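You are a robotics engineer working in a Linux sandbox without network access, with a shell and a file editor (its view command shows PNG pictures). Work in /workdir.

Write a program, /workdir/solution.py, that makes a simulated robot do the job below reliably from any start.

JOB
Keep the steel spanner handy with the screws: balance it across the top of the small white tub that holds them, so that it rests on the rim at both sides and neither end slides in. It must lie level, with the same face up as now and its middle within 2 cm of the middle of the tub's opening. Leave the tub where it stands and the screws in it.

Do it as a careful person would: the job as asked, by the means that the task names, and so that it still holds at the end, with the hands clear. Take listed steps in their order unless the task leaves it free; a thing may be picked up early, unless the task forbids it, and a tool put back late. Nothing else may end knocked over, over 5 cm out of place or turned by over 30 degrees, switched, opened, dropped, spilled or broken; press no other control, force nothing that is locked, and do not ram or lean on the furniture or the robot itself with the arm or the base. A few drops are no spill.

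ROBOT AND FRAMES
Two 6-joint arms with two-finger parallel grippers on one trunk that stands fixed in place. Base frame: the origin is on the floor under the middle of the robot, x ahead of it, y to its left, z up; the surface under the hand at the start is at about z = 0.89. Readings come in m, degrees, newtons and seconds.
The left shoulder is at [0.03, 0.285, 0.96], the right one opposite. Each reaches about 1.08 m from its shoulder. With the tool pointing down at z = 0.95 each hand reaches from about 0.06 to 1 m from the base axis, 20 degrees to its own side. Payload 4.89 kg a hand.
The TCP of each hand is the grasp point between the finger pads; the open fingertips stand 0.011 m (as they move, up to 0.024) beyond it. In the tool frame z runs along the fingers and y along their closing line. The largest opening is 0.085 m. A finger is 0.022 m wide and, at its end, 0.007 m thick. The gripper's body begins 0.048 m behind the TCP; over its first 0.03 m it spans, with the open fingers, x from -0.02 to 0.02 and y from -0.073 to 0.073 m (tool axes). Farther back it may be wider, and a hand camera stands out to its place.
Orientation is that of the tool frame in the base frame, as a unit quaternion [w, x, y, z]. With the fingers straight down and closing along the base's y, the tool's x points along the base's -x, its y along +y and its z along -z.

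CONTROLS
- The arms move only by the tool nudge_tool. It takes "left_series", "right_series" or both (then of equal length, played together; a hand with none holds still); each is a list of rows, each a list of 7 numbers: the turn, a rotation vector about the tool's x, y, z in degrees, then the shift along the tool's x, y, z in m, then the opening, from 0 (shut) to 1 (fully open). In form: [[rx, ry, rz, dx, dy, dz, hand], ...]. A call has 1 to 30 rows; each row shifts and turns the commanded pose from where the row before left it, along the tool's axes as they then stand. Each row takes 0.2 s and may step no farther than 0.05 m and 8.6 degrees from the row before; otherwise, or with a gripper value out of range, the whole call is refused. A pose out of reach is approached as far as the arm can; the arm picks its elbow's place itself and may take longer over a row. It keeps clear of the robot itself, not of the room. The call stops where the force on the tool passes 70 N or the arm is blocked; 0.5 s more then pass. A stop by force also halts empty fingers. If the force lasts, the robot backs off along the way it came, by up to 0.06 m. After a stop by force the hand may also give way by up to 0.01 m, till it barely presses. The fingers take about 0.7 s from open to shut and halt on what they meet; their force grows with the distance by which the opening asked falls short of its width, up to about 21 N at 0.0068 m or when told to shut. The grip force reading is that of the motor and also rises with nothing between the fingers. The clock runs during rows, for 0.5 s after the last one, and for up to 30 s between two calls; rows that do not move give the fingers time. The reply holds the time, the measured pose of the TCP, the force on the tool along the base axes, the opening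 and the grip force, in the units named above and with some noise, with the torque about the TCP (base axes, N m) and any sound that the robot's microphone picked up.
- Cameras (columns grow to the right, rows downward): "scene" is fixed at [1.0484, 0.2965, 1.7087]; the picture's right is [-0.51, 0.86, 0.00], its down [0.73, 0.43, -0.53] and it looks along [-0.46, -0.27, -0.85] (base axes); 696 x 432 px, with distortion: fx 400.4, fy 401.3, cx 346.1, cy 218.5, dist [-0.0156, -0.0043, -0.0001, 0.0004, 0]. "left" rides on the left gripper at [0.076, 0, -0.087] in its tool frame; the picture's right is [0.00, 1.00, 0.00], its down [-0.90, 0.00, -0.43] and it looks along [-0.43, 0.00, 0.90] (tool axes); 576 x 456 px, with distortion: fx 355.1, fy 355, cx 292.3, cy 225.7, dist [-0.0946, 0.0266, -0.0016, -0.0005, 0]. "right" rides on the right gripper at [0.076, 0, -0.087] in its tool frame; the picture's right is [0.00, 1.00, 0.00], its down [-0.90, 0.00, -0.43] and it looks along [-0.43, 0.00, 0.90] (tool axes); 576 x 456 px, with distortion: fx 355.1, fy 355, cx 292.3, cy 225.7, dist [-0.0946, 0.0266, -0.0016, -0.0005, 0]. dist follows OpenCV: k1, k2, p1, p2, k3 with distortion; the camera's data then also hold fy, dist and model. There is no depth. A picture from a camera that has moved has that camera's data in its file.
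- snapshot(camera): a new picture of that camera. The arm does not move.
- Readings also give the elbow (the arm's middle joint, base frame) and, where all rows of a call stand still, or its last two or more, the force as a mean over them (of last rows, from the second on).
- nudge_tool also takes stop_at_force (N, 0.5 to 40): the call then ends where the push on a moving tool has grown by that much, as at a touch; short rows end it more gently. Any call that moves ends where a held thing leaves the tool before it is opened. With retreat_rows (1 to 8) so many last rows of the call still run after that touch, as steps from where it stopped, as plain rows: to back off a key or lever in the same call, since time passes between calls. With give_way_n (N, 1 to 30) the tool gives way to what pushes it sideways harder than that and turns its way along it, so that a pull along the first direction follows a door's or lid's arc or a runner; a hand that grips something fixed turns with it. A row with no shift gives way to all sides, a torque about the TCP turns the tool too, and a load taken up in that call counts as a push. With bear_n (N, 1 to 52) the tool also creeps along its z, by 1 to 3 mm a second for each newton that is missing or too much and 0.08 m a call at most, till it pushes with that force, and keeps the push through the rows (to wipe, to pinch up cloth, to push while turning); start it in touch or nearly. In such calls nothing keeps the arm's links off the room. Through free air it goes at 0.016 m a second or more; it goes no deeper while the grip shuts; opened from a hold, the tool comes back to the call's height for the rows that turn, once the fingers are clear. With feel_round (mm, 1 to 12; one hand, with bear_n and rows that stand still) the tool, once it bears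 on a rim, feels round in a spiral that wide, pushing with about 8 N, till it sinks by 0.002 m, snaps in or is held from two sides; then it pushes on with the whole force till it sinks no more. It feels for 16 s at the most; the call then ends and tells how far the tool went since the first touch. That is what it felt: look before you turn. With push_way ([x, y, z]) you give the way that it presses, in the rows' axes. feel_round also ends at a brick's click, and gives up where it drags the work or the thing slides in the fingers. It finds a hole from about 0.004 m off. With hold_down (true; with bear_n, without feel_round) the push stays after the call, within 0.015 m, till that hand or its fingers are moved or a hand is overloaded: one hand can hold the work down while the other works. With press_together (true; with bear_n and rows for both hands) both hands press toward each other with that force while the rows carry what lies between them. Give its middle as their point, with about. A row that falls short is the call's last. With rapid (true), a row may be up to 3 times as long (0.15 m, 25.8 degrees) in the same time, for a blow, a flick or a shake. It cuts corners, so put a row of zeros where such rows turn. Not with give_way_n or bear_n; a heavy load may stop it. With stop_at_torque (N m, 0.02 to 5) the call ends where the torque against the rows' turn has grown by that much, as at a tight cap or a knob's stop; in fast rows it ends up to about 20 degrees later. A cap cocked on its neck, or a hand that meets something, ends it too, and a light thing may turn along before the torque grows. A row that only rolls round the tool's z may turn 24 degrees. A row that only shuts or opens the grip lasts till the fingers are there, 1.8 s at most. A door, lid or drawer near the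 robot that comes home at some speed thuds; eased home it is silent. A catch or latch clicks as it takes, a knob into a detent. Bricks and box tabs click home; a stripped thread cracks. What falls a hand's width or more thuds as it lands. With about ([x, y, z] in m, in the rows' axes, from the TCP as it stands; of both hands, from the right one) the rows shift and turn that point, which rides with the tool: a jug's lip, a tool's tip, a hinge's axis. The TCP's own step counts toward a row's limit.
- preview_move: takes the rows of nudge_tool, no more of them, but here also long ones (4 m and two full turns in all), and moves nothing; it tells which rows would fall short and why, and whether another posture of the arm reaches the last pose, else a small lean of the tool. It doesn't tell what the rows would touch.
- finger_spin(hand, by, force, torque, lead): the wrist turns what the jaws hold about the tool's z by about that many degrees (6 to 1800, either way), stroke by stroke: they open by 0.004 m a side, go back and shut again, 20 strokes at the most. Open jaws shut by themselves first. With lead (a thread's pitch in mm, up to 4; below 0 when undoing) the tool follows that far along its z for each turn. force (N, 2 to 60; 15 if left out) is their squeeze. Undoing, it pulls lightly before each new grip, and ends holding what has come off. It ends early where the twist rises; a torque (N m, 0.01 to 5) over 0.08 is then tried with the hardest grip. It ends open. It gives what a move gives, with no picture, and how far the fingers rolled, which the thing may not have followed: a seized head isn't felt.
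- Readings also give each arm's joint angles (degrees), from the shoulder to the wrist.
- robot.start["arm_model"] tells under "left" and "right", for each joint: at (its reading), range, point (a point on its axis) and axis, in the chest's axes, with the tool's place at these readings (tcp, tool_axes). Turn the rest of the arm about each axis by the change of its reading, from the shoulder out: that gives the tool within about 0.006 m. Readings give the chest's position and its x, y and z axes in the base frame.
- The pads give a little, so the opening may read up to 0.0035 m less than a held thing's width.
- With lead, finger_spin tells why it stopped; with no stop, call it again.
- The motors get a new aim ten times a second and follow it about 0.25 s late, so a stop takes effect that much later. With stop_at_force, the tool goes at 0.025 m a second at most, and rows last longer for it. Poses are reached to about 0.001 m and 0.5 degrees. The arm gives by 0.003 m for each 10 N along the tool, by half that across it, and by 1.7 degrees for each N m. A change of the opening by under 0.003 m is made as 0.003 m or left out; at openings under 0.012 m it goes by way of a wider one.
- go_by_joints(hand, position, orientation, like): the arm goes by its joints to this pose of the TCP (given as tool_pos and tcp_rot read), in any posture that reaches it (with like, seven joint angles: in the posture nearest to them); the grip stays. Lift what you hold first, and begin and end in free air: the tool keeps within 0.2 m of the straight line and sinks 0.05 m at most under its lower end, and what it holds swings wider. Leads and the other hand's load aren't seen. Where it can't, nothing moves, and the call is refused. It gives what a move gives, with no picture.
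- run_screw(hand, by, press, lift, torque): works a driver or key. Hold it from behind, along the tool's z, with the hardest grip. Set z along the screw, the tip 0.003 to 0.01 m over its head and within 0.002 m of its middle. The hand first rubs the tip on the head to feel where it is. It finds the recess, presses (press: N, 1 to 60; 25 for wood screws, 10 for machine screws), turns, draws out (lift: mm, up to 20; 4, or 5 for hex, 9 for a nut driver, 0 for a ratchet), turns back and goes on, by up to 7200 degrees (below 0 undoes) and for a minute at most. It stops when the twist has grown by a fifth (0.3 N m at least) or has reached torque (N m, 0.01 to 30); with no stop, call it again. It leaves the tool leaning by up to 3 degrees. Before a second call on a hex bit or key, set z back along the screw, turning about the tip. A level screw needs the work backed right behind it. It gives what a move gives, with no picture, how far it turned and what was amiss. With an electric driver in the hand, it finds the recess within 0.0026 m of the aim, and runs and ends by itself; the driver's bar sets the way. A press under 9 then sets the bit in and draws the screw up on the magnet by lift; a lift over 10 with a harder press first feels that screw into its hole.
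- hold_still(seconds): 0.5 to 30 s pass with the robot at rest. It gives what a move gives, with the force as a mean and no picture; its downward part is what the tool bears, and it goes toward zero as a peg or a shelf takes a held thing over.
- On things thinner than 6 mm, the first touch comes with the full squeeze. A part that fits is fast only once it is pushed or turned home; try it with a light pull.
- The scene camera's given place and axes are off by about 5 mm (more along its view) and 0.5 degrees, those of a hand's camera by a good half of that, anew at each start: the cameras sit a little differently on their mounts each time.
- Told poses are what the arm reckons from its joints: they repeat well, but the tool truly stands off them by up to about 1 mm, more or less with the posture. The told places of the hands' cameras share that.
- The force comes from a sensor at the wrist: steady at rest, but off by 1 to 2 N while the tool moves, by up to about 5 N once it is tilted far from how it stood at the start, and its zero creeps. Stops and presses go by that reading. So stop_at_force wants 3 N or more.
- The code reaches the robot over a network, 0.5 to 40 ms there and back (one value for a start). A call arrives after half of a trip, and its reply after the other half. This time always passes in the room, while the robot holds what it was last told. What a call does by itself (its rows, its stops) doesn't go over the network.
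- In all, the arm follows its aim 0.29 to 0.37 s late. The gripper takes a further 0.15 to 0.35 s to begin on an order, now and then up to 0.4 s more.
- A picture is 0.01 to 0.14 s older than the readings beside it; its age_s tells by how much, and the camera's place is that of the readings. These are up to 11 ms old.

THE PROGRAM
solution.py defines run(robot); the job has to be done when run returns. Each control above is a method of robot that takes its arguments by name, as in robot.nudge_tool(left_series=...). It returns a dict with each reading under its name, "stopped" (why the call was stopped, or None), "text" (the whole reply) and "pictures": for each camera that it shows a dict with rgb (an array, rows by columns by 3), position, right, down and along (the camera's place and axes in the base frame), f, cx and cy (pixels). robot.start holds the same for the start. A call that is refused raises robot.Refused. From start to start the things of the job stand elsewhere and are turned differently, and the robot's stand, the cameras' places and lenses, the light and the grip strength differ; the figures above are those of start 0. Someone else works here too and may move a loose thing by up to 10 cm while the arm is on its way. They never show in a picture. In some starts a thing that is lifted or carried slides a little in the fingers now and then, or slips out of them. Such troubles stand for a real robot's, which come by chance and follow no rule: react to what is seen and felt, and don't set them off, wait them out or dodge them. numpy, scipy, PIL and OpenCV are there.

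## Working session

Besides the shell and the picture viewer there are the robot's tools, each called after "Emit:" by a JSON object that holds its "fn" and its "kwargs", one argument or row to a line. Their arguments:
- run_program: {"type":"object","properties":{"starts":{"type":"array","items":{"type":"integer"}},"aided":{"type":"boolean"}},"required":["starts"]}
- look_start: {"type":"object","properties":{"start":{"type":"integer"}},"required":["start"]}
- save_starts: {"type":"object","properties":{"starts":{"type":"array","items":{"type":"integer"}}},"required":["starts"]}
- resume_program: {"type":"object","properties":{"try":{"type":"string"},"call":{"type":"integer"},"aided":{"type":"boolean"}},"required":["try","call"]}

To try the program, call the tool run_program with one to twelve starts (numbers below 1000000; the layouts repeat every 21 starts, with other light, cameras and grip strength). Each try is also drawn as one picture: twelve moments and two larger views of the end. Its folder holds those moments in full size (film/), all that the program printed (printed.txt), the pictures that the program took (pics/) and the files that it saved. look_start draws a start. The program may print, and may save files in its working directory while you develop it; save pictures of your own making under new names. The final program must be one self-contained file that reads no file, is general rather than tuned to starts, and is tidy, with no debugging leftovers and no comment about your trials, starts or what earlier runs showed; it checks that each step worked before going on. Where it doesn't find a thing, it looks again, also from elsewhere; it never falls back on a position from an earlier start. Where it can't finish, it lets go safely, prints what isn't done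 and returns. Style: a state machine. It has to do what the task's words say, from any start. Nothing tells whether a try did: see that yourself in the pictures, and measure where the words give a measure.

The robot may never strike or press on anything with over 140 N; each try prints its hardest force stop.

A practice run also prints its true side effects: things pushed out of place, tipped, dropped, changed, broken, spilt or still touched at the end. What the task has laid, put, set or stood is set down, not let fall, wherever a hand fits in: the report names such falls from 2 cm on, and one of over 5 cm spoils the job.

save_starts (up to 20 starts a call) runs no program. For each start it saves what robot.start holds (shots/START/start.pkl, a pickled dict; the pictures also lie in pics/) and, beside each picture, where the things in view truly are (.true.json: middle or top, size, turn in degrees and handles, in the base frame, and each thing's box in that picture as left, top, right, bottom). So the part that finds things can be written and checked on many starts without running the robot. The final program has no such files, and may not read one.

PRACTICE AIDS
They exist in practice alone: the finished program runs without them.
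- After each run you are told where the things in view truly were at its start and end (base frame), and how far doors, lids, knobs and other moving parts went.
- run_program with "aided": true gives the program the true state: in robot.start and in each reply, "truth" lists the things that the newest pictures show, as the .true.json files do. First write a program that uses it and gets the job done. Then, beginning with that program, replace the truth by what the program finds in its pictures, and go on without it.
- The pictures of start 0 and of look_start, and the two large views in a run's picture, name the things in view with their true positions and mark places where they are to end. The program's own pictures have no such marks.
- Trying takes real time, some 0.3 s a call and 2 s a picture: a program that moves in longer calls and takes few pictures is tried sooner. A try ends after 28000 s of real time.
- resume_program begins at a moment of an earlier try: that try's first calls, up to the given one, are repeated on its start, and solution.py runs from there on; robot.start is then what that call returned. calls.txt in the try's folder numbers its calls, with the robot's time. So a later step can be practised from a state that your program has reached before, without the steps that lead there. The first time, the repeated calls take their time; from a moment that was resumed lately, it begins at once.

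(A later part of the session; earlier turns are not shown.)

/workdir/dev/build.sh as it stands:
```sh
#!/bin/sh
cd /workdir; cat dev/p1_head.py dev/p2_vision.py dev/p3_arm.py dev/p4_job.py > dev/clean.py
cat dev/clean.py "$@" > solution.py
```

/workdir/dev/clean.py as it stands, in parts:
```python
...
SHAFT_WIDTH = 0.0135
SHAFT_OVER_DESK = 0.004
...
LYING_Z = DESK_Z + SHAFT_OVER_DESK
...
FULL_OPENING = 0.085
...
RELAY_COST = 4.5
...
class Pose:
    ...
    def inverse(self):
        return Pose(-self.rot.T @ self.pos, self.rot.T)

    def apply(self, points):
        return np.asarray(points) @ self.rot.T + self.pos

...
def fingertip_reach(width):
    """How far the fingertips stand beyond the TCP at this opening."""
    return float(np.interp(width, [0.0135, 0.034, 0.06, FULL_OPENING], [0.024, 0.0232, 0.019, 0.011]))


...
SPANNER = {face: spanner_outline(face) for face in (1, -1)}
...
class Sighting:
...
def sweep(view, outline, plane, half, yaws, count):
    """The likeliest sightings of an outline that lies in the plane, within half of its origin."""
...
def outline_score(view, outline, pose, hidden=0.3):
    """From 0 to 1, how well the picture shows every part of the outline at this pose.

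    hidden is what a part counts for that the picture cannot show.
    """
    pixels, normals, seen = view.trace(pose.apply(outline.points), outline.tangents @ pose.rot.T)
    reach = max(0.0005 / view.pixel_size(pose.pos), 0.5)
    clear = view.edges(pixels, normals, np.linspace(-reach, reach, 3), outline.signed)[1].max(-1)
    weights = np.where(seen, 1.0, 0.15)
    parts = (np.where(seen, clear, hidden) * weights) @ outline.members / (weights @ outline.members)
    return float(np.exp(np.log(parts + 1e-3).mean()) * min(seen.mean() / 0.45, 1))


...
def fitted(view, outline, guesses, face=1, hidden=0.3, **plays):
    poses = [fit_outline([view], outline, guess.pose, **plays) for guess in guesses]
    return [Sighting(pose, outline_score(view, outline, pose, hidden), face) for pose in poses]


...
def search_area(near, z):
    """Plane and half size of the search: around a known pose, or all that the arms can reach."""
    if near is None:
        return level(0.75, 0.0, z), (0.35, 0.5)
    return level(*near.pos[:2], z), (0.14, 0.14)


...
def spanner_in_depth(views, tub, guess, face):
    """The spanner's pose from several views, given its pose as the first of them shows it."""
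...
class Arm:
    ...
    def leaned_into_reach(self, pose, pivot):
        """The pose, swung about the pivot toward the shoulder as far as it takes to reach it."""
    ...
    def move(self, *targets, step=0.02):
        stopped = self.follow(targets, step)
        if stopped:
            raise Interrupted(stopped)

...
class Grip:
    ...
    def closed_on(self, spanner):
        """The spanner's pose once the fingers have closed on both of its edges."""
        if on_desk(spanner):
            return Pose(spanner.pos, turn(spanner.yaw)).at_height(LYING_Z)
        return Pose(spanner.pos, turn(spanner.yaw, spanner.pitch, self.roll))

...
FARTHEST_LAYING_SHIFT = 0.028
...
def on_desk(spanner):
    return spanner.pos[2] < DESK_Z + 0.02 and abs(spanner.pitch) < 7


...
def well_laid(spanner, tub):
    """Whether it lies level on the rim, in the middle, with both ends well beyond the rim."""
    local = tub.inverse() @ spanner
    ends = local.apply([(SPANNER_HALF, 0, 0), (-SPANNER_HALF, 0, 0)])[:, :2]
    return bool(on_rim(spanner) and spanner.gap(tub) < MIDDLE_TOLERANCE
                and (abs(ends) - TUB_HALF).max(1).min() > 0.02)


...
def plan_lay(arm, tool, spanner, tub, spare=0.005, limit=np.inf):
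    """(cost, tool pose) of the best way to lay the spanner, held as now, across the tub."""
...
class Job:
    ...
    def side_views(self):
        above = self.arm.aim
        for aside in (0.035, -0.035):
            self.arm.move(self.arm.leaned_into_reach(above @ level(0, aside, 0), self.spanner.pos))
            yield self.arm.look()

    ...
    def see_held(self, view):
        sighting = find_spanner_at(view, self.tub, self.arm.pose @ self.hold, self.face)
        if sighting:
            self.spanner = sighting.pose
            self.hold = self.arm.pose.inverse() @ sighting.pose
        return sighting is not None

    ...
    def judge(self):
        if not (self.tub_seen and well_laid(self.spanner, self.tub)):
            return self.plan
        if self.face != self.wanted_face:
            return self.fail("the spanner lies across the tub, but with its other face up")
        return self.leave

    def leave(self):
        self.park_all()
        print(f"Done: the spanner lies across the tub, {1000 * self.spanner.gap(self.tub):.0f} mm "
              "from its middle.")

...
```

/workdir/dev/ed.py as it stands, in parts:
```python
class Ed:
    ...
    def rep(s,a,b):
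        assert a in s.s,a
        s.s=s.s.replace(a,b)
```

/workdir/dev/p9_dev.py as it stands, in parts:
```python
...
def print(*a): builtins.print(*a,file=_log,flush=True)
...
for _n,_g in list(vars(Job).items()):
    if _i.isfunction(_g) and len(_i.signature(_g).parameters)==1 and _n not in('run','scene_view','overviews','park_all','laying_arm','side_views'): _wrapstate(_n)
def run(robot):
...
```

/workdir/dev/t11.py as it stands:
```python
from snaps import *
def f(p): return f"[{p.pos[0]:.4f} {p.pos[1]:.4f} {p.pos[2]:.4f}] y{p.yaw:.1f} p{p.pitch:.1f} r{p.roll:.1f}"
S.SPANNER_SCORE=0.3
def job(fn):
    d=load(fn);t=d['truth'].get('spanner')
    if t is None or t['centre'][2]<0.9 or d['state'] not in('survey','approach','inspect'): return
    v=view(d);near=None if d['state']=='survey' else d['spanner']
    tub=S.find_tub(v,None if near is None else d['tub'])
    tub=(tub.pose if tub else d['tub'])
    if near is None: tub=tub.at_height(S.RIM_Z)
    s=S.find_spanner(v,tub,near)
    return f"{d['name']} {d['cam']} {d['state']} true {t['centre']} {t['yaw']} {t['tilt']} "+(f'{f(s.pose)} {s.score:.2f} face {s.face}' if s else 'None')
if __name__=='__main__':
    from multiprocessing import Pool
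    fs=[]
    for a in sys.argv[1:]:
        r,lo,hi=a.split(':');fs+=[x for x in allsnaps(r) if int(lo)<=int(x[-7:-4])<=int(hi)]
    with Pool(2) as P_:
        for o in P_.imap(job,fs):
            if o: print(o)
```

Emit:
{"fn": "run_program", "kwargs": {
  "starts": [90,91,92,93,94,95,96,97],
  "aided": true
}}

```text
start 90: the program ran to its end; ended at 50 s after 32 calls; force stops 0; side effects: none; picture: runs/016_start90/film.png
truly, at the start (base frame, m): spanner middle [0.695, -0.077, 0.894], turned 90.0 degrees; screw tub middle [0.882, 0.02, 0.912], turned 170.0 degrees; thumbscrew middle [0.846, 0.052, 0.902], turned 170.0 degrees; thumbscrew middle [0.872, 0.05, 0.902], turned 169.0 degrees; thumbscrew middle [0.901, 0.044, 0.902], turned 167.0 degrees
truly, at the end (base frame, m): spanner middle [0.882, 0.02, 0.937], turned 80.0 degrees; screw tub middle [0.882, 0.02, 0.912], turned 170.0 degrees
truly, parts that move: first pine bench laptop power button slides from 0 (shut) to 2 (open) mm: -0 at the start, -0 to -0 on the way, -0 at the end
surve grasp TUB41/10 lower leave

start 91: the program ran to its end; ended at 65 s after 44 calls; force stops 0; side effects: none; picture: runs/016_start91/film.png
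truly, at the start (base frame, m): spanner middle [0.706, -0.243, 0.894], turned 90.0 degrees; screw tub middle [0.794, 0.082, 0.912], turned 100.0 degrees; thumbscrew middle [0.812, 0.127, 0.902], turned 100.0 degrees; thumbscrew middle [0.818, 0.101, 0.902], turned 99.0 degrees; thumbscrew middle [0.823, 0.072, 0.902], turned 98.0 degrees; thumbscrew middle [0.826, 0.047, 0.902], turned 98.0 degrees; laptop middle [0.87, 0.4, 0.899], turned -93.0 degrees; first pine bench laptop power button middle [0.956, 0.22, 0.909], slid to -0.0 (shut 0.0, open 0.002); first pine bench laptop lid middle [1.038, 0.391, 1.032], turned to 108.0 degrees (shut 0.0, open 130.0)
truly, at the end (base frame, m): spanner middle [0.795, 0.081, 0.937], turned -170.0 degrees; screw tub middle [0.794, 0.082, 0.912], turned 100.0 degrees; laptop memory module middle [0.67, 0.65, 0.892], turned 20.0 degrees
truly, parts that move: first pine bench laptop power button slides from 0 (shut) to 2 (open) mm: -0 at the start, -0 to -0 on the way, -0 at the end; first pine bench laptop lid turns from 0 (shut) to 130 (open) degrees: 108 at the start, 108 to 108 on the way, 108 at the end
surve grasp TUB44/-6 lower leave

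start 92: the program ran to its end; ended at 115 s after 78 calls; force stops 0; side effects: none; picture: runs/016_start92/film.png
truly, at the start (base frame, m): spanner middle [0.616, -0.092, 0.894], turned 90.0 degrees; screw tub middle [0.665, 0.179, 0.912], turned 46.0 degrees; thumbscrew middle [0.635, 0.15, 0.902], turned 49.0 degrees; thumbscrew middle [0.656, 0.132, 0.902], turned 44.0 degrees; thumbscrew middle [0.674, 0.15, 0.902], turned 43.0 degrees; thumbscrew middle [0.695, 0.171, 0.902], turned 45.0 degrees; thumbscrew middle [0.712, 0.191, 0.902], turned 46.0 degrees
truly, at the end (base frame, m): spanner middle [0.665, 0.177, 0.937], turned 135.0 degrees; screw tub middle [0.665, 0.179, 0.912], turned 46.0 degrees; thumbscrew middle [0.635, 0.149, 0.902], turned 49.0 degrees; thumbscrew middle [0.674, 0.15, 0.902], turned 43.0 degrees; thumbscrew middle [0.712, 0.191, 0.902], turned 46.0 degrees; thumbscrew middle [0.695, 0.171, 0.902], turned 45.0 degrees; thumbscrew middle [0.656, 0.132, 0.902], turned 44.0 degrees
truly, parts that move: first pine bench laptop power button slides from 0 (shut) to 2 (open) mm: -0 at the start, -0 to -0 on the way, -0 at the end
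surve grasp TUB85/-28 regro grasp regro grasp lower leave

start 93: the program ran to its end; ended at 54 s after 35 calls; force stops 0; side effects: none; picture: runs/016_start93/film.png
truly, at the start (base frame, m): spanner middle [0.773, -0.136, 0.894], turned 90.0 degrees; screw tub middle [0.842, 0.134, 0.912], turned 100.0 degrees; thumbscrew middle [0.86, 0.179, 0.902], turned 100.0 degrees; thumbscrew middle [0.849, 0.092, 0.902], turned 103.0 degrees; thumbscrew middle [0.866, 0.153, 0.902], turned 100.0 degrees; thumbscrew middle [0.871, 0.124, 0.902], turned 98.0 degrees; thumbscrew middle [0.874, 0.099, 0.902], turned 98.0 degrees
truly, at the end (base frame, m): spanner middle [0.841, 0.133, 0.937], turned -169.0 degrees; screw tub middle [0.842, 0.134, 0.912], turned 100.0 degrees
truly, parts that move: first pine bench laptop power button slides from 0 (shut) to 2 (open) mm: -0 at the start, -0 to -0 on the way, -0 at the end; first pine bench laptop lid turns from 0 (shut) to 130 (open) degrees: 108 at the start, 108 to 108 on the way, 108 at the end
surve grasp TUB65/27 lower leave

start 94: the program ran to its end; ended at 59 s after 33 calls; force stops 0; side effects: none; picture: runs/016_start94/film.png
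truly, at the start (base frame, m): spanner middle [0.797, -0.046, 0.894], turned 90.0 degrees; screw tub middle [0.818, 0.139, 0.912], turned 67.0 degrees; thumbscrew middle [0.801, 0.1, 0.902], turned 70.0 degrees; thumbscrew middle [0.826, 0.092, 0.902], turned 65.0 degrees; thumbscrew middle [0.837, 0.115, 0.902], turned 65.0 degrees; thumbscrew middle [0.849, 0.142, 0.902], turned 67.0 degrees; thumbscrew middle [0.857, 0.168, 0.902], turned 68.0 degrees
truly, at the end (base frame, m): spanner middle [0.817, 0.138, 0.937], turned 159.0 degrees; screw tub middle [0.818, 0.139, 0.912], turned 67.0 degrees
truly, parts that move: first pine bench laptop power button slides from 0 (shut) to 2 (open) mm: -0 at the start, -0 to -0 on the way, -0 at the end; first pine bench laptop lid turns from 0 (shut) to 130 (open) degrees: 108 at the start, 108 to 108 on the way, 108 at the end
surve grasp TUB86/-24 lower leave

start 95: the program ran to its end; ended at 75 s after 52 calls; force stops 0; side effects: none; picture: runs/016_start95/film.png
truly, at the start (base frame, m): spanner middle [0.729, -0.018, 0.894], turned 90.0 degrees; screw tub middle [0.916, 0.137, 0.912], turned -178.0 degrees; laptop middle [0.92, 0.45, 0.899], turned -93.0 degrees; laptop memory module middle [0.72, 0.7, 0.892], turned 20.0 degrees; thumbscrew middle [0.873, 0.161, 0.902], turned -178.0 degrees; thumbscrew middle [0.9, 0.164, 0.902], turned -178.0 degrees
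truly, at the end (base frame, m): spanner middle [0.915, 0.136, 0.937], turned 93.0 degrees; screw tub middle [0.916, 0.137, 0.912], turned -178.0 degrees
truly, parts that move: first pine bench laptop power button slides from 0 (shut) to 2 (open) mm: -0 at the start, -0 to -0 on the way, -0 at the end; first pine bench laptop lid turns from 0 (shut) to 130 (open) degrees: 108 at the start, 108 to 108 on the way, 108 at the end
surve grasp TUB70/3 regro grasp lower leave

start 96: the program ran to its end; ended at 126 s after 82 calls; force stops 0; side effects: none; picture: runs/016_start96/film.png
truly, at the start (base frame, m): spanner middle [0.869, -0.151, 0.894], turned 90.0 degrees; screw tub middle [0.889, 0.068, 0.912], turned -65.0 degrees; thumbscrew middle [0.849, 0.093, 0.902], turned -67.0 degrees; thumbscrew middle [0.859, 0.07, 0.902], turned -67.0 degrees; thumbscrew middle [0.872, 0.107, 0.902], turned -62.0 degrees; thumbscrew middle [0.87, 0.043, 0.902], turned -66.0 degrees
truly, at the end (base frame, m): spanner middle [0.888, 0.068, 0.937], turned 26.0 degrees; screw tub middle [0.889, 0.068, 0.912], turned -65.0 degrees
truly, parts that move: first pine bench laptop lid turns from 0 (shut) to 130 (open) degrees: 108 at the start, 108 to 108 on the way, 108 at the end
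surve grasp set_a regro grasp set_a grasp TUB57/19 lower leave

start 97: the program ran to its end; ended at 50 s after 33 calls; force stops 0; side effects: none; picture: runs/016_start97/film.png
truly, at the start (base frame, m): spanner middle [0.654, 0.015, 0.894], turned 90.0 degrees; screw tub middle [0.759, 0.122, 0.912], turned 72.0 degrees; thumbscrew middle [0.745, 0.082, 0.902], turned 74.0 degrees; thumbscrew middle [0.796, 0.153, 0.902], turned 72.0 degrees; thumbscrew middle [0.79, 0.127, 0.902], turned 71.0 degrees; thumbscrew middle [0.78, 0.1, 0.902], turned 69.0 degrees; thumbscrew middle [0.771, 0.076, 0.902], turned 70.0 degrees
truly, at the end (base frame, m): spanner middle [0.759, 0.12, 0.937], turned 162.0 degrees; screw tub middle [0.759, 0.122, 0.912], turned 72.0 degrees
truly, parts that move: first pine bench laptop power button slides from 0 (shut) to 2 (open) mm: -0 at the start, -0 to -0 on the way, -0 at the end; first pine bench laptop lid turns from 0 (shut) to 130 (open) degrees: 108 at the start, 108 to 108 on the way, 108 at the end
surve grasp TUB91/22 lower leave
```

```bash
cd /workdir; dev/build.sh; wc -l solution.py; awk 'length>100{print FILENAME": "FNR": "length}' dev/p[1-4]*.py; python3 -m pyflakes solution.py 2>&1 | head; python3 - <<'E'
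import ast,re
src=open('/workdir/solution.py').read()
t=ast.parse(src)
names=set()
for n in ast.walk(t):
    if isinstance(n,(ast.FunctionDef,ast.ClassDef)): names.add(n.name)
    if isinstance(n,ast.Assign):
        for x in n.targets:
            if isinstance(x,ast.Name): names.add(x.id)
            if isinstance(x,ast.Attribute): names.add(x.attr)
    if isinstance(n,(ast.Import,ast.ImportFrom)):
        for a in n.names: names.add(a.asname or a.name)
print([n for n in names if len(re.findall(r'\b'+n+r'\b',src))<2])
E
cat dev/p4_job.py
```

```text
1162 solution.py
dev/p2_vision.py: 61: 102
dev/p2_vision.py: 68: 102
dev/p2_vision.py: 116: 101
dev/p2_vision.py: 254: 101
dev/p2_vision.py: 326: 101
dev/p2_vision.py: 335: 101
dev/p2_vision.py: 398: 103
dev/p2_vision.py: 399: 106
dev/p2_vision.py: 449: 103
dev/p2_vision.py: 461: 105
dev/p3_arm.py: 130: 102
dev/p3_arm.py: 294: 102
dev/p4_job.py: 88: 106
dev/p4_job.py: 151: 103
dev/p4_job.py: 241: 102
python3.13: No module named pyflakes
['__matmul__']


# ---------------------------------------------------------------------------------------------
# The job
# ---------------------------------------------------------------------------------------------

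class Job:
    """Each state is a method that does one step, checks it, and returns the next state."""

    MOST_VISITS = {"survey": 6, "plan": 24, "grasp": 9, "align": 24, "set_aside": 6, "regroup": 9}

    def __init__(self, robot):
        self.robot = robot
        readings = dict(robot.start)
        self.arms = [Arm(robot, hand, readings) for hand in ("left", "right")]
        self.tub = self.spanner = None      # their poses as last seen
        self.tub_seen = False               # whether the last look from above showed the tub
        self.face = None                    # the spanner's face that is up now
        self.wanted_face = None             # and the one that was up at first
        self.overview = None                # a view of the desk, to find free places in
        self.first_place = None             # where the spanner lay in that view
        self.looked_in_vain = []            # places without the spanner, since it was last seen
        self.grip = None
        self.misses = Counter()             # failed grips since the spanner was last lifted
        self.relay = False                  # whether this pick only moves it on the desk
        self.hold = None                    # the held spanner's pose in the tool's axes
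        self.lay = None                     # the tool's pose with the spanner on the rim
        self.trouble = None

    def run(self):
        visits = dict.fromkeys(self.MOST_VISITS, 0)
        state = self.survey
        while state:
            name = state.__name__
            if name in visits:
                visits[name] += 1
                if visits[name] > self.MOST_VISITS[name]:
                    state = self.fail(f"the step '{name}' kept failing")
            try:
                state = state()
            except (Interrupted, self.robot.Refused) as reason:
                print(f"{name}: {reason}")
                state = self.regroup

    def fail(self, trouble):
        self.trouble = trouble
        return self.give_up

    # Looking

    def scene_view(self):
        return View(self.robot.snapshot(camera="scene")["pictures"]["scene"])

    def overviews(self):
        """Views of the desk: by the scene camera, again with the arms away, then by the hands."""
        yield self.scene_view()
        self.park_all()
        yield self.scene_view()
        for arm in self.arms:
            arm.opening = FULL_OPENING
            for x, y in ((0.62, 0.15), (0.76, 0.15), (0.7, 0.02)):
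                arm.travel(Pose(np.array([x, y * arm.side, 1.15]), pointing_down(180)))
                yield arm.look()
            arm.park()

    def park_all(self):
        for arm in sorted(self.arms, key=lambda other: other is not self.arm):
            arm.park()

    def look_down_on(self, yaw):
        """Bring the open hand over the spanner and look; tells whether the spanner was seen."""
        arm = self.arm
        arm.rise(RIM_Z + 0.05)
        arm.opening = FULL_OPENING
        above = Pose(self.spanner.pos, pointing_down(yaw)) @ level(0.012, 0, -LOOK_HEIGHT)
        arm.travel(arm.leaned_into_reach(above, self.spanner.pos))
        view = arm.look()
        self.tub_seen = self.see_tub(view)
        sighting = find_spanner(view, self.tub, self.spanner)
        if sighting is None:
            self.looked_in_vain.append(self.spanner)
            return False
        self.looked_in_vain = []
        self.spanner, self.face = sighting.pose, sighting.face
        self.correct_heights(view)
        if not (on_desk(self.spanner) or well_laid(self.spanner, self.tub)):
            self.spanner = spanner_in_depth([view, *self.side_views()], self.tub, self.spanner, self.face)
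        return True

    def side_views(self):
        above = self.arm.aim
        for aside in (0.035, -0.035):
            self.arm.move(self.arm.leaned_into_reach(above @ level(0, aside, 0), self.spanner.pos))
            yield self.arm.look()

    def correct_heights(self, view):
        """The known height of the rim or the desk tells how far off the hand's camera sees."""
        if self.tub_seen:
            error = self.tub.pos[2] - RIM_Z
        else:
            error = self.spanner.pos[2] - LYING_Z if on_desk(self.spanner) else 0.0
        self.arm.height_error += error
        view.eye -= error * UP
        self.tub, self.spanner = self.tub.at_height(RIM_Z), self.spanner.shifted(-error * UP)

    def see_tub(self, view):
        sighting = find_tub(view, self.tub)
        if sighting:
            self.tub = sighting.pose
        return sighting is not None

    def see_held(self, view):
        sighting = find_spanner_at(view, self.tub, self.arm.pose @ self.hold, self.face)
        if sighting:
            self.spanner = sighting.pose
            self.hold = self.arm.pose.inverse() @ sighting.pose
        return sighting is not None

    # States

    def survey(self):
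        """Find the tub and the spanner anywhere on the desk; once misled, weigh all the views."""
        tubs, spanners = [], []
        for view in self.overviews():
            tubs += filter(None, [find_tub(view)])
            if tubs:
                self.overview = self.overview or view
                self.tub = best_of(tubs, 1)[0].pose.at_height(RIM_Z)
            spanners += filter(None, [find_spanner(view, self.tub, not_at=self.looked_in_vain[1:])])
            if tubs and spanners and len(self.looked_in_vain) < 2:
                break
        if not (tubs and spanners):
            print(f"survey: the {'spanner' if tubs else 'tub'} is not to be seen")
            self.looked_in_vain = []
            return self.survey
        self.spanner = best_of(spanners, 1)[0].pose
        self.first_place = self.first_place or self.spanner
        return self.plan

    def plan(self):
        """Choose the hand and the grip; where no hand does it well alone, pass the spanner over."""
        picks = possible_picks(self.arms, self.spanner, self.tub, self.misses)
        if not picks:
            return self.fail("no hand can take the spanner where it lies")
        direct = plan_pick(picks, self.spanner, self.tub)
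        handy = any(arm is self.laying_arm() and grip.lean == 0 and grip.shift == 0
                    for _, arm, grip in picks)
        if direct is None and handy:
            return self.fail("the tub is out of reach")
        self.relay = direct is None or (direct[0] > RELAY_COST and not handy and on_desk(self.spanner))
        _, arm, self.grip = picks[0] if self.relay else direct
        for other in self.arms:
            if other is not arm:
                other.park()
        self.arm = arm
        return self.approach

    def laying_arm(self):
        return min(self.arms, key=lambda arm: np.linalg.norm(self.tub.pos - arm.shoulder))

    def approach(self):
        """Go over the spanner and see exactly where it lies now."""
        spanner, tub = self.spanner, self.tub
        if not self.look_down_on(spanner.yaw + self.grip.facing):
            return self.survey
        tool = self.grip.tool(self.spanner)
        if (spanner.gap(self.spanner) > 0.025 or spanner.angle(self.spanner) > 13
                or tub.gap(self.tub) > 0.025 or not self.grip.fits(self.spanner, self.tub)
                or not self.arm.reaches(tool.shifted(clearing_lift(self.spanner, self.tub) * UP))):
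            return self.plan
        return self.descend

    def descend(self):
        """Bring the half open fingers just over the shaft, and check that it is between them."""
        arm = self.arm
        self.misses[self.grip.facing, self.grip.shift] += 1
        ready = self.grip.tool(self.spanner).shifted(0.016 * UP)
        over = ready.at_height(max(ready.pos[2], RIM_Z + 0.04))
        arm.opening = self.grip.opening
        arm.move(arm.leaned_into_reach(over, over.pos))
        arm.set_opening(self.grip.opening)
        if arm.feel(ready, step=0.005, force=2 * TOUCH_FORCE):
            raise Interrupted("the fingers met something on their way down")
        sighting = find_spanner_at(arm.look(), self.tub, self.spanner, self.face)
        if sighting is None:
            return self.inspect
        along, aside, _ = self.spanner.inverse().apply(sighting.pose.pos)
        if abs(along) > 0.012 or abs(aside) > 0.006:
            return self.inspect
        self.spanner = self.spanner @ level(0, aside, 0)
        return self.grasp

    def grasp(self):
        """Close on the spanner; on the desk, a touch first tells how low the fingertips may go."""
        arm, tool = self.arm, self.grip.tool(self.spanner)
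        arm.move(tool.shifted(0.012 * UP), step=0.004)
        if on_desk(self.spanner):
            if not arm.feel(tool.shifted(-0.008 * UP)) or arm.pose.pos[2] > tool.pos[2] + 0.004:
                raise Interrupted("the fingertips did not meet the desk beside the spanner")
            sinks = fingertip_reach(self.grip.width) - fingertip_reach(arm.width)
            arm.move(tool.at_height(arm.pose.pos[2] + sinks + 0.0006))
        elif arm.feel(tool):
            arm.move(arm.aim.shifted(0.0015 * UP))
        arm.set_opening(0)
        self.spanner = self.grip.closed_on(self.spanner)
        self.hold = arm.pose.inverse() @ self.spanner
        if abs(arm.width - self.grip.width) > 0.005 or (
                on_desk(self.spanner)
                and not find_spanner_at(arm.look(), self.tub, self.spanner, self.face)):
            print("grasp: the spanner is not in the fingers as planned")
            return self.release
        self.misses.clear()
        self.wanted_face = self.wanted_face or self.face
        return self.lift

    def lift(self):
        """Raise the spanner until it would pass over the rim."""
        if self.relay:
            return self.set_aside
        self.arm.move(self.arm.aim.shifted(clearing_lift(self.spanner, self.tub) * UP), step=0.012)
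        return self.carry if self.arm.holding else self.release

    def carry(self):
        """Take the spanner to just over its place on the rim."""
        arm = self.arm
        plan = plan_lay(arm, arm.aim, arm.aim @ self.hold, self.tub)
        if plan is None:
            return self.set_aside
        self.lay = plan[1]
        arm.travel(self.lay.shifted((CARRY_OVER_RIM - SHAFT_OVER_RIM) * UP), step=0.02)
        return self.align

    def align(self):
        """See the rim and the held spanner in one picture, and correct until they line up."""
        arm = self.arm
        view = arm.look()
        if not arm.holding:
            return self.release
        tips = np.array([0, 0, fingertip_reach(arm.width)])
        if not self.see_held(view) or abs(self.hold.inverse().apply(tips)[0]) > FARTHEST_LAYING_SHIFT:
            return self.set_aside
        if not self.see_tub(view.behind(self.spanner)):
            sighting = find_tub(self.scene_view())
            if sighting is None:
                return self.set_aside
            if sighting.pose.gap(self.tub) > 0.02:
                self.tub = sighting.pose.at_height(RIM_Z)
        plan = plan_lay(arm, arm.pose, self.spanner, self.tub)
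        if plan is None or plan[1].gap(arm.pose) > 0.02 or plan[1].angle(arm.pose) > 13:
            return self.carry
        self.lay = plan[1]
        return self.lower

    def lower(self):
        """Let the spanner down until the rim bears it."""
        arm = self.arm
        above = self.lay.shifted((CARRY_OVER_RIM - SHAFT_OVER_RIM) * UP)
        arm.move(above, self.lay.shifted(0.007 * UP), step=0.005)
        touched = arm.feel(self.lay.shifted(-0.007 * UP))
        if arm.holding and not (touched and arm.pose.pos[2] < self.lay.pos[2] + 0.005):
            print("lower: the rim was not felt where it was seen")
            arm.move(above, step=0.005)
            return self.align
        return self.release

    def set_aside(self):
        """Put the spanner down on free desk, where the hand nearer to the tub can take it anew."""
        arm, taker = self.arm, self.laying_arm()
        spanner = arm.aim @ self.hold
        for place in free_places(self.overview, self.first_place, spanner, self.tub):
            target = place @ self.hold.inverse()
            lift = clearing_lift(place, self.tub) * UP
            takes = (Grip(facing).tool(place).shifted(lift) for facing in (0, 180))
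            if arm.reaches(target.shifted(lift)) and any(taker.reaches(t, 0.02) for t in takes):
                break
        else:
            return self.fail("there is no free place to take the spanner anew")
        arm.move(arm.aim.shifted(max(clearing_lift(spanner, self.tub), 0) * UP), step=0.012)
        arm.travel(target.shifted(lift), step=0.02)
        arm.move(target.shifted(0.012 * UP), step=0.01)
        if not arm.feel(target.shifted(-0.008 * UP)):
            raise Interrupted("the desk was not felt under the spanner")
        return self.release

    def release(self):
        """Open the fingers a little and draw them out."""
        arm = self.arm
        self.spanner = arm.pose @ self.hold
        self.hold = None
        arm.set_opening(self.grip.opening)
        arm.rise(arm.aim.pos[2] + 0.012)
        return self.inspect

    def inspect(self):
        """Look at the spanner from above with the empty hand."""
        return self.judge if self.look_down_on(self.arm.aim.yaw) else self.survey

    def judge(self):
        if not (self.tub_seen and well_laid(self.spanner, self.tub)):
            return self.plan
        if self.face != self.wanted_face:
            return self.fail("the spanner lies across the tub, but with its other face up")
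        return self.leave

    def leave(self):
        self.park_all()
        print(f"Done: the spanner lies across the tub, {1000 * self.spanner.gap(self.tub):.0f} mm "
              "from its middle.")

    def regroup(self):
        """After a move that was cut short: go on from what the fingers hold."""
        self.arm.aim = self.arm.pose
        self.arm.set_opening(self.arm.opening)
        if self.hold is not None:
            return self.set_aside if self.arm.holding else self.release
        return self.inspect if self.spanner else self.survey

    def give_up(self):
        """Set down what is held, take the hands away, and say what is not done."""
        arm = self.arm
        try:
            if arm.holding:
                arm.feel(arm.aim.at_height(DESK_Z), step=0.002)
                arm.set_opening(self.grip.opening)
            self.park_all()
        except (Interrupted, self.robot.Refused) as reason:
            print(f"give_up: {reason}")
        print(f"Not done: {self.trouble}.")


def run(robot):
    Job(robot).run()
```

```bash
cd /workdir/dev; for x in p2_vision.py:61 p2_vision.py:68 p2_vision.py:116 p2_vision.py:254 p2_vision.py:326 p2_vision.py:335 p2_vision.py:398 p2_vision.py:399 p2_vision.py:449 p2_vision.py:461 p3_arm.py:130 p3_arm.py:294; do sed -n "${x#*:}p" ${x%:*}; done; sed -n '150,260p' p3_arm.py
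```

```text
    """How far outside the tub's walls each point lies (inside: below 0), and its height over them."""
    return float(np.interp(width, [0.0135, 0.034, 0.06, FULL_OPENING], [0.024, 0.0232, 0.019, 0.011]))
    """The rim's inner edge, and the tub's outer contour as seen from the eye (in the tub's axes)."""
        """Whether each point shows the colour of the desk around the tub, and whether it is seen."""
    parts = (np.where(seen, clear, hidden) * weights) @ outline.members / (weights @ outline.members)
        return Pose(guess.pos + change[:3], guess.rot @ Rotation.from_rotvec(change[3:]).as_matrix())
    beside = [(x, y, -SHAFT_OVER_DESK) for x in np.linspace(-0.08, 0.045, 11) for y in (-0.019, 0.019)]
    guesses = sweep(view, SPANNER[face], *search_area(near, LYING_Z), range(0, 360, 3), 4 if near else 12)
    sightings = fitted(view, SPANNER[face], guesses, face, hidden=0.6, height_play=0.003, pitch_play=4)
        sightings.append(Sighting(pose, np.mean([outline_score(view, outline, pose) for view in views])))
            self.move(self.leaned_into_reach(above, above.apply([0, 0, fingertip_reach(self.width)])))
            lay = plan_lay(arm, grip.tool(spanner), grip.closed_on(spanner), tub, 0.012, limit - cost)
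    """How the hand takes the spanner: across it, by its edges."""

    facing: int = 0         # 0 with the hand's camera over the open end, 180 over the ring
    lean: float = 0         # of the hand along the spanner, in degrees
    roll: float = 0         # of the hand about the spanner, from upright
    shift: float = 0        # from the spanner's middle toward its open end
    shallow: bool = False   # whether the fingertips stay above the rim that the spanner lies on

    @property
    def width(self):
        return float(np.interp(self.shift, [-0.0775, -0.05, 0.02, 0.035, 0.045, 0.073],
                               [0.02, SHAFT_WIDTH, SHAFT_WIDTH, 0.0155, 0.018, 0.03]))

    @property
    def opening(self):
        return self.width + 2 * FINGER_ROOM

    def cost(self, spanner):
        """How awkward it is; fingers that meet the shaft aslant may turn it onto its edge."""
        aslant = self.roll - np.sign(spanner.roll) * max(abs(spanner.roll) - 7, 0)
        return (0.4 * bool(self.facing) + (self.lean / 10) ** 2 + (aslant / 6) ** 2
                + abs(self.shift) / 0.012 + 2 * self.shallow)

    def closed_on(self, spanner):
        """The spanner's pose once the fingers have closed on both of its edges."""
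        if on_desk(spanner):
            return Pose(spanner.pos, turn(spanner.yaw)).at_height(LYING_Z)
        return Pose(spanner.pos, turn(spanner.yaw, spanner.pitch, self.roll))

    def tool(self, spanner):
        """The tool's pose; its fingertips reach farther past a shaft that has nothing under it."""
        spanner = self.closed_on(spanner)
        rot = spanner.rot @ turn(pitch=self.lean) @ pointing_down(self.facing)
        corner = FINGER_HALF_WIDTH * abs(np.sin(np.radians(self.lean)))
        tips = spanner.apply([self.shift, 0, 0])
        if on_desk(spanner):
            tips[2] = DESK_Z + corner
        elif self.shallow:
            tips[2] = RIM_Z + corner + 0.0003
        else:
            tips -= 0.007 * spanner.rot[:, 2]
        return Pose(tips - fingertip_reach(self.width) * rot[:, 2], rot)

    def fits(self, spanner, tub):
        """Whether the fingers have room beside the tub's walls, or over them."""
        if self.shallow:
            return on_rim(spanner) and abs(self.lean) <= 4 and self.roll == 0
        tool = self.tool(spanner)
        return abs(tool.pitch) <= 32 and fingers_clear(tool, self.opening, tub)


# (shift, shallow) of the grips, from the best to the last resort.
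GRIP_PLACES = [*((shift, False) for shift in (0, 0.01, -0.01, 0.02, -0.02)), (0, True),
               *((shift, False) for shift in (0.035, -0.035, 0.045, -0.05, 0.073, -0.0775))]
GRIP_LEANS = (0, 4, -4, 8, -8, 12, -12, 16, -16, 21, -21, 26, -26)
GRIP_ROLLS = (0, 8, -8, 16, -16)
FARTHEST_LAYING_SHIFT = 0.028

# Poses of the spanner across the tub, in the tub's axes, from the plainest to the most awkward.
LAYS = sorted((((skew / 9) ** 2 + (roll / 9) ** 2 + (shift / 0.005) ** 2,
                Pose(np.array([shift, 0, SHAFT_OVER_RIM]), turn(yaw + skew, 0, roll)))
               for yaw in (90, -90) for skew in (0, 8, -8, 16, -16) for shift in (0, 0.005, -0.005)
               for roll in range(-27, 28, 3)), key=lambda lay: lay[0])


def on_desk(spanner):
    return spanner.pos[2] < DESK_Z + 0.02 and abs(spanner.pitch) < 7


def on_rim(spanner):
    return (abs(spanner.pos[2] - RIM_Z - SHAFT_OVER_RIM) < 0.008
            and abs(spanner.pitch) < LEVEL_TOLERANCE and abs(spanner.roll) < 10)


def well_laid(spanner, tub):
    """Whether it lies level on the rim, in the middle, with both ends well beyond the rim."""
    local = tub.inverse() @ spanner
    ends = local.apply([(SPANNER_HALF, 0, 0), (-SPANNER_HALF, 0, 0)])[:, :2]
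    return bool(on_rim(spanner) and spanner.gap(tub) < MIDDLE_TOLERANCE
                and (abs(ends) - TUB_HALF).max(1).min() > 0.02)


def fingers_clear(tool, opening, tub):
    tip = fingertip_reach(opening)
    hull = [(x, side * (opening / 2 + share * thickness), tip - up)
            for up, thickness in ((0, 0.007), (0.012, 0.013), (0.028, 0.015), (0.044, 0.022))
            for x in np.linspace(-FINGER_HALF_WIDTH, FINGER_HALF_WIDTH, 4)
            for share in (0, 0.35, 0.7, 1) for side in (1, -1)]
    outside, height = beyond_rim(tool.apply(hull), tub)
    return not np.any((abs(outside + TUB_WALL / 2) < 0.006) & (height < 0.003))


def twist_cost(arm, tool):
    """A far twisted wrist puts the hand's camera out toward whatever stands behind the work."""
    return (max(abs(arm.posture(tool)[2]) - 110, 0) / 40) ** 2


def possible_picks(arms, spanner, tub, misses):
    """(cost, arm, grip) for each way to take the spanner, as near its middle as the tub allows.

    misses counts the failed grips by (facing, shift); those that failed twice are left out.
    """
    picks = []
    rolls = (0,) if on_desk(spanner) else GRIP_ROLLS
    for facing, lean, roll in itertools.product((0, 180), GRIP_LEANS, rolls):
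        grips = (Grip(facing, lean, roll, shift, shallow) for shift, shallow in GRIP_PLACES
                 if misses[facing, shift] < 2)
        grip = next((grip for grip in grips if grip.fits(spanner, tub)), None)
        if grip is None:
            continue
        tool = grip.tool(spanner)
```

```bash
cd /workdir/dev; cat > /tmp/e.py <<'E'
from ed import Ed
with Ed('p2_vision.py') as e:
    e.rep('"""How far outside the tub\'s walls each point lies (inside: below 0), and its height over them."""','"""How far outside the tub\'s walls each point lies (inside: below 0), and how far over them."""')
    e.rep('''    return float(np.interp(width, [0.0135, 0.034, 0.06, FULL_OPENING], [0.024, 0.0232, 0.019, 0.011]))''',
'''    return float(np.interp(width, [SHAFT_WIDTH, 0.034, 0.06, FULL_OPENING],
                           [0.024, 0.0232, 0.019, 0.011]))''')
    e.rep("The rim's inner edge, and the tub's outer contour as seen from the eye (in the tub's axes).","The rim's inner edge, and the outer contour as seen from the eye (in the tub's axes).")
    e.rep("Whether each point shows the colour of the desk around the tub, and whether it is seen.","Whether each point has the colour of the desk around the tub, and whether it is seen.")
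    e.rep('''    weights = np.where(seen, 1.0, 0.15)
    parts = (np.where(seen, clear, hidden) * weights) @ outline.members / (weights @ outline.members)
''','''    weights = np.where(seen, 1.0, 0.15)[:, None] * outline.members
    parts = np.where(seen, clear, hidden) @ weights / weights.sum(0)
''')
    e.rep('''        return Pose(guess.pos + change[:3], guess.rot @ Rotation.from_rotvec(change[3:]).as_matrix())
''','''        swing = Rotation.from_rotvec(change[3:]).as_matrix()
        return Pose(guess.pos + change[:3], guess.rot @ swing)
''')
    e.rep('''    beside = [(x, y, -SHAFT_OVER_DESK) for x in np.linspace(-0.08, 0.045, 11) for y in (-0.019, 0.019)]
    guesses = sweep(view, SPANNER[face], *search_area(near, LYING_Z), range(0, 360, 3), 4 if near else 12)
''','''    beside = [(x, y, -SHAFT_OVER_DESK)
              for x in np.linspace(-0.08, 0.045, 11) for y in (-0.019, 0.019)]
    count = 4 if near else 12
    guesses = sweep(view, SPANNER[face], *search_area(near, LYING_Z), range(0, 360, 3), count)
''')
    e.rep('''    sightings = fitted(view, SPANNER[face], guesses, face, hidden=0.6, height_play=0.003, pitch_play=4)
''','''    sightings = fitted(view, SPANNER[face], guesses, face,
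                       hidden=0.6, height_play=0.003, pitch_play=4)
''')
    e.rep('''        sightings.append(Sighting(pose, np.mean([outline_score(view, outline, pose) for view in views])))
''','''        score = np.mean([outline_score(view, outline, pose) for view in views])
        sightings.append(Sighting(pose, score))
''')
with Ed('p3_arm.py') as e:
    e.rep('''            self.move(self.leaned_into_reach(above, above.apply([0, 0, fingertip_reach(self.width)])))
''','''            tips = above.apply([0, 0, fingertip_reach(self.width)])
            self.move(self.leaned_into_reach(above, tips))
''')
    e.rep('''            lay = plan_lay(arm, grip.tool(spanner), grip.closed_on(spanner), tub, 0.012, limit - cost)
''','''            lay = plan_lay(arm, grip.tool(spanner), grip.closed_on(spanner), tub,
                           spare=0.012, limit=limit - cost)
''')
with Ed('p4_job.py') as e:
    e.rep('''    MOST_VISITS = {"survey": 6, "plan": 24, "grasp": 9, "align": 24, "set_aside": 6, "regroup": 9}''',
'''    MOST_VISITS = {"survey": 6, "plan": 30, "grasp": 12, "align": 24, "set_aside": 8, "regroup": 12}''')
    e.rep('''            self.spanner = spanner_in_depth([view, *self.side_views()], self.tub, self.spanner, self.face)
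''','''            views = [view, *self.side_views()]
            self.spanner = spanner_in_depth(views, self.tub, self.spanner, self.face)
''')
    e.rep('''        self.relay = direct is None or (direct[0] > RELAY_COST and not handy and on_desk(self.spanner))
''','''        self.relay = direct is None or (direct[0] > RELAY_COST and not handy
                                        and on_desk(self.spanner))
''')
    e.rep('''        tips = np.array([0, 0, fingertip_reach(arm.width)])
        if not self.see_held(view) or abs(self.hold.inverse().apply(tips)[0]) > FARTHEST_LAYING_SHIFT:
            return self.set_aside
''','''        if not self.see_held(view):
            return self.set_aside
        shift = self.hold.inverse().apply([0, 0, fingertip_reach(arm.width)])[0]
        if abs(shift) > FARTHEST_LAYING_SHIFT:
            return self.set_aside
''')
    e.rep('''    # States
''','''    def seen_laid(self):
        """Whether the last look from above showed the spanner well laid, after it was taken."""
        return bool(self.wanted_face) and self.tub_seen and well_laid(self.spanner, self.tub)

    # States
''')
    e.rep('''            return self.survey
        tool = self.grip.tool(self.spanner)
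''','''            return self.survey
        if self.seen_laid():
            return self.judge
        tool = self.grip.tool(self.spanner)
''')
    e.rep('''    def judge(self):
        if not (self.tub_seen and well_laid(self.spanner, self.tub)):
''','''    def judge(self):
        """Accept the spanner as it lies, or take it anew."""
        if not self.seen_laid():
''')
    e.rep('''    def leave(self):
''','''    def leave(self):
        """Take the hands away from the work."""
''')
with Ed('p9_dev.py') as e:
    e.rep("'side_views'","'side_views','seen_laid'")
E
PYTHONPATH=. python3 /tmp/e.py && ./build.sh && awk 'length>100{print FILENAME": "FNR": "length}' ../solution.py; python3 -c "import clean"; cmp clean.py ../solution.py && echo clean; grep -n -i -E 'truth|open\(|pickle|start [0-9]|trial|debug' ../solution.py; OMP_NUM_THREADS=1 python3 t11.py 011_start77:37:46; cp ../solution.py /workdir/dev/final_v1.py
```

```text
clean
392:        trials = np.array([posed(change + 1e-4 * axis).apply(outline.points) for axis in np.eye(6)])
407:            slope = ((view.project(trials)[0] - pixels) * normals).sum(-1).T / 1e-4
start77#037 left inspect true [0.778, -0.013, 0.931] 75.0 24 [0.7770 -0.0103 0.9309] y73.9 p26.8 r2.3 0.85 face 1
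start77#040 left inspect true [0.778, -0.013, 0.931] 75.0 24 [0.7761 -0.0114 0.9302] y73.6 p23.1 r2.4 0.83 face 1
start77#043 left inspect true [0.778, -0.013, 0.931] 75.0 24 [0.7767 -0.0111 0.9304] y73.6 p25.5 r0.9 0.80 face 1
start77#046 left approach true [0.778, -0.013, 0.931] 75.0 24 [0.7766 -0.0106 0.9309] y73.5 p23.5 r1.7 0.65 face 1
```

```bash
cd /workdir/dev; sed -i 's/trials/nudged/g' p2_vision.py; ./build.sh; python3 -c "import clean"; cp ../solution.py final_v1.py; md5sum ../solution.py
```

```text
902716afa0e7f169a4d29ee060bcad6a  ../solution.py
```

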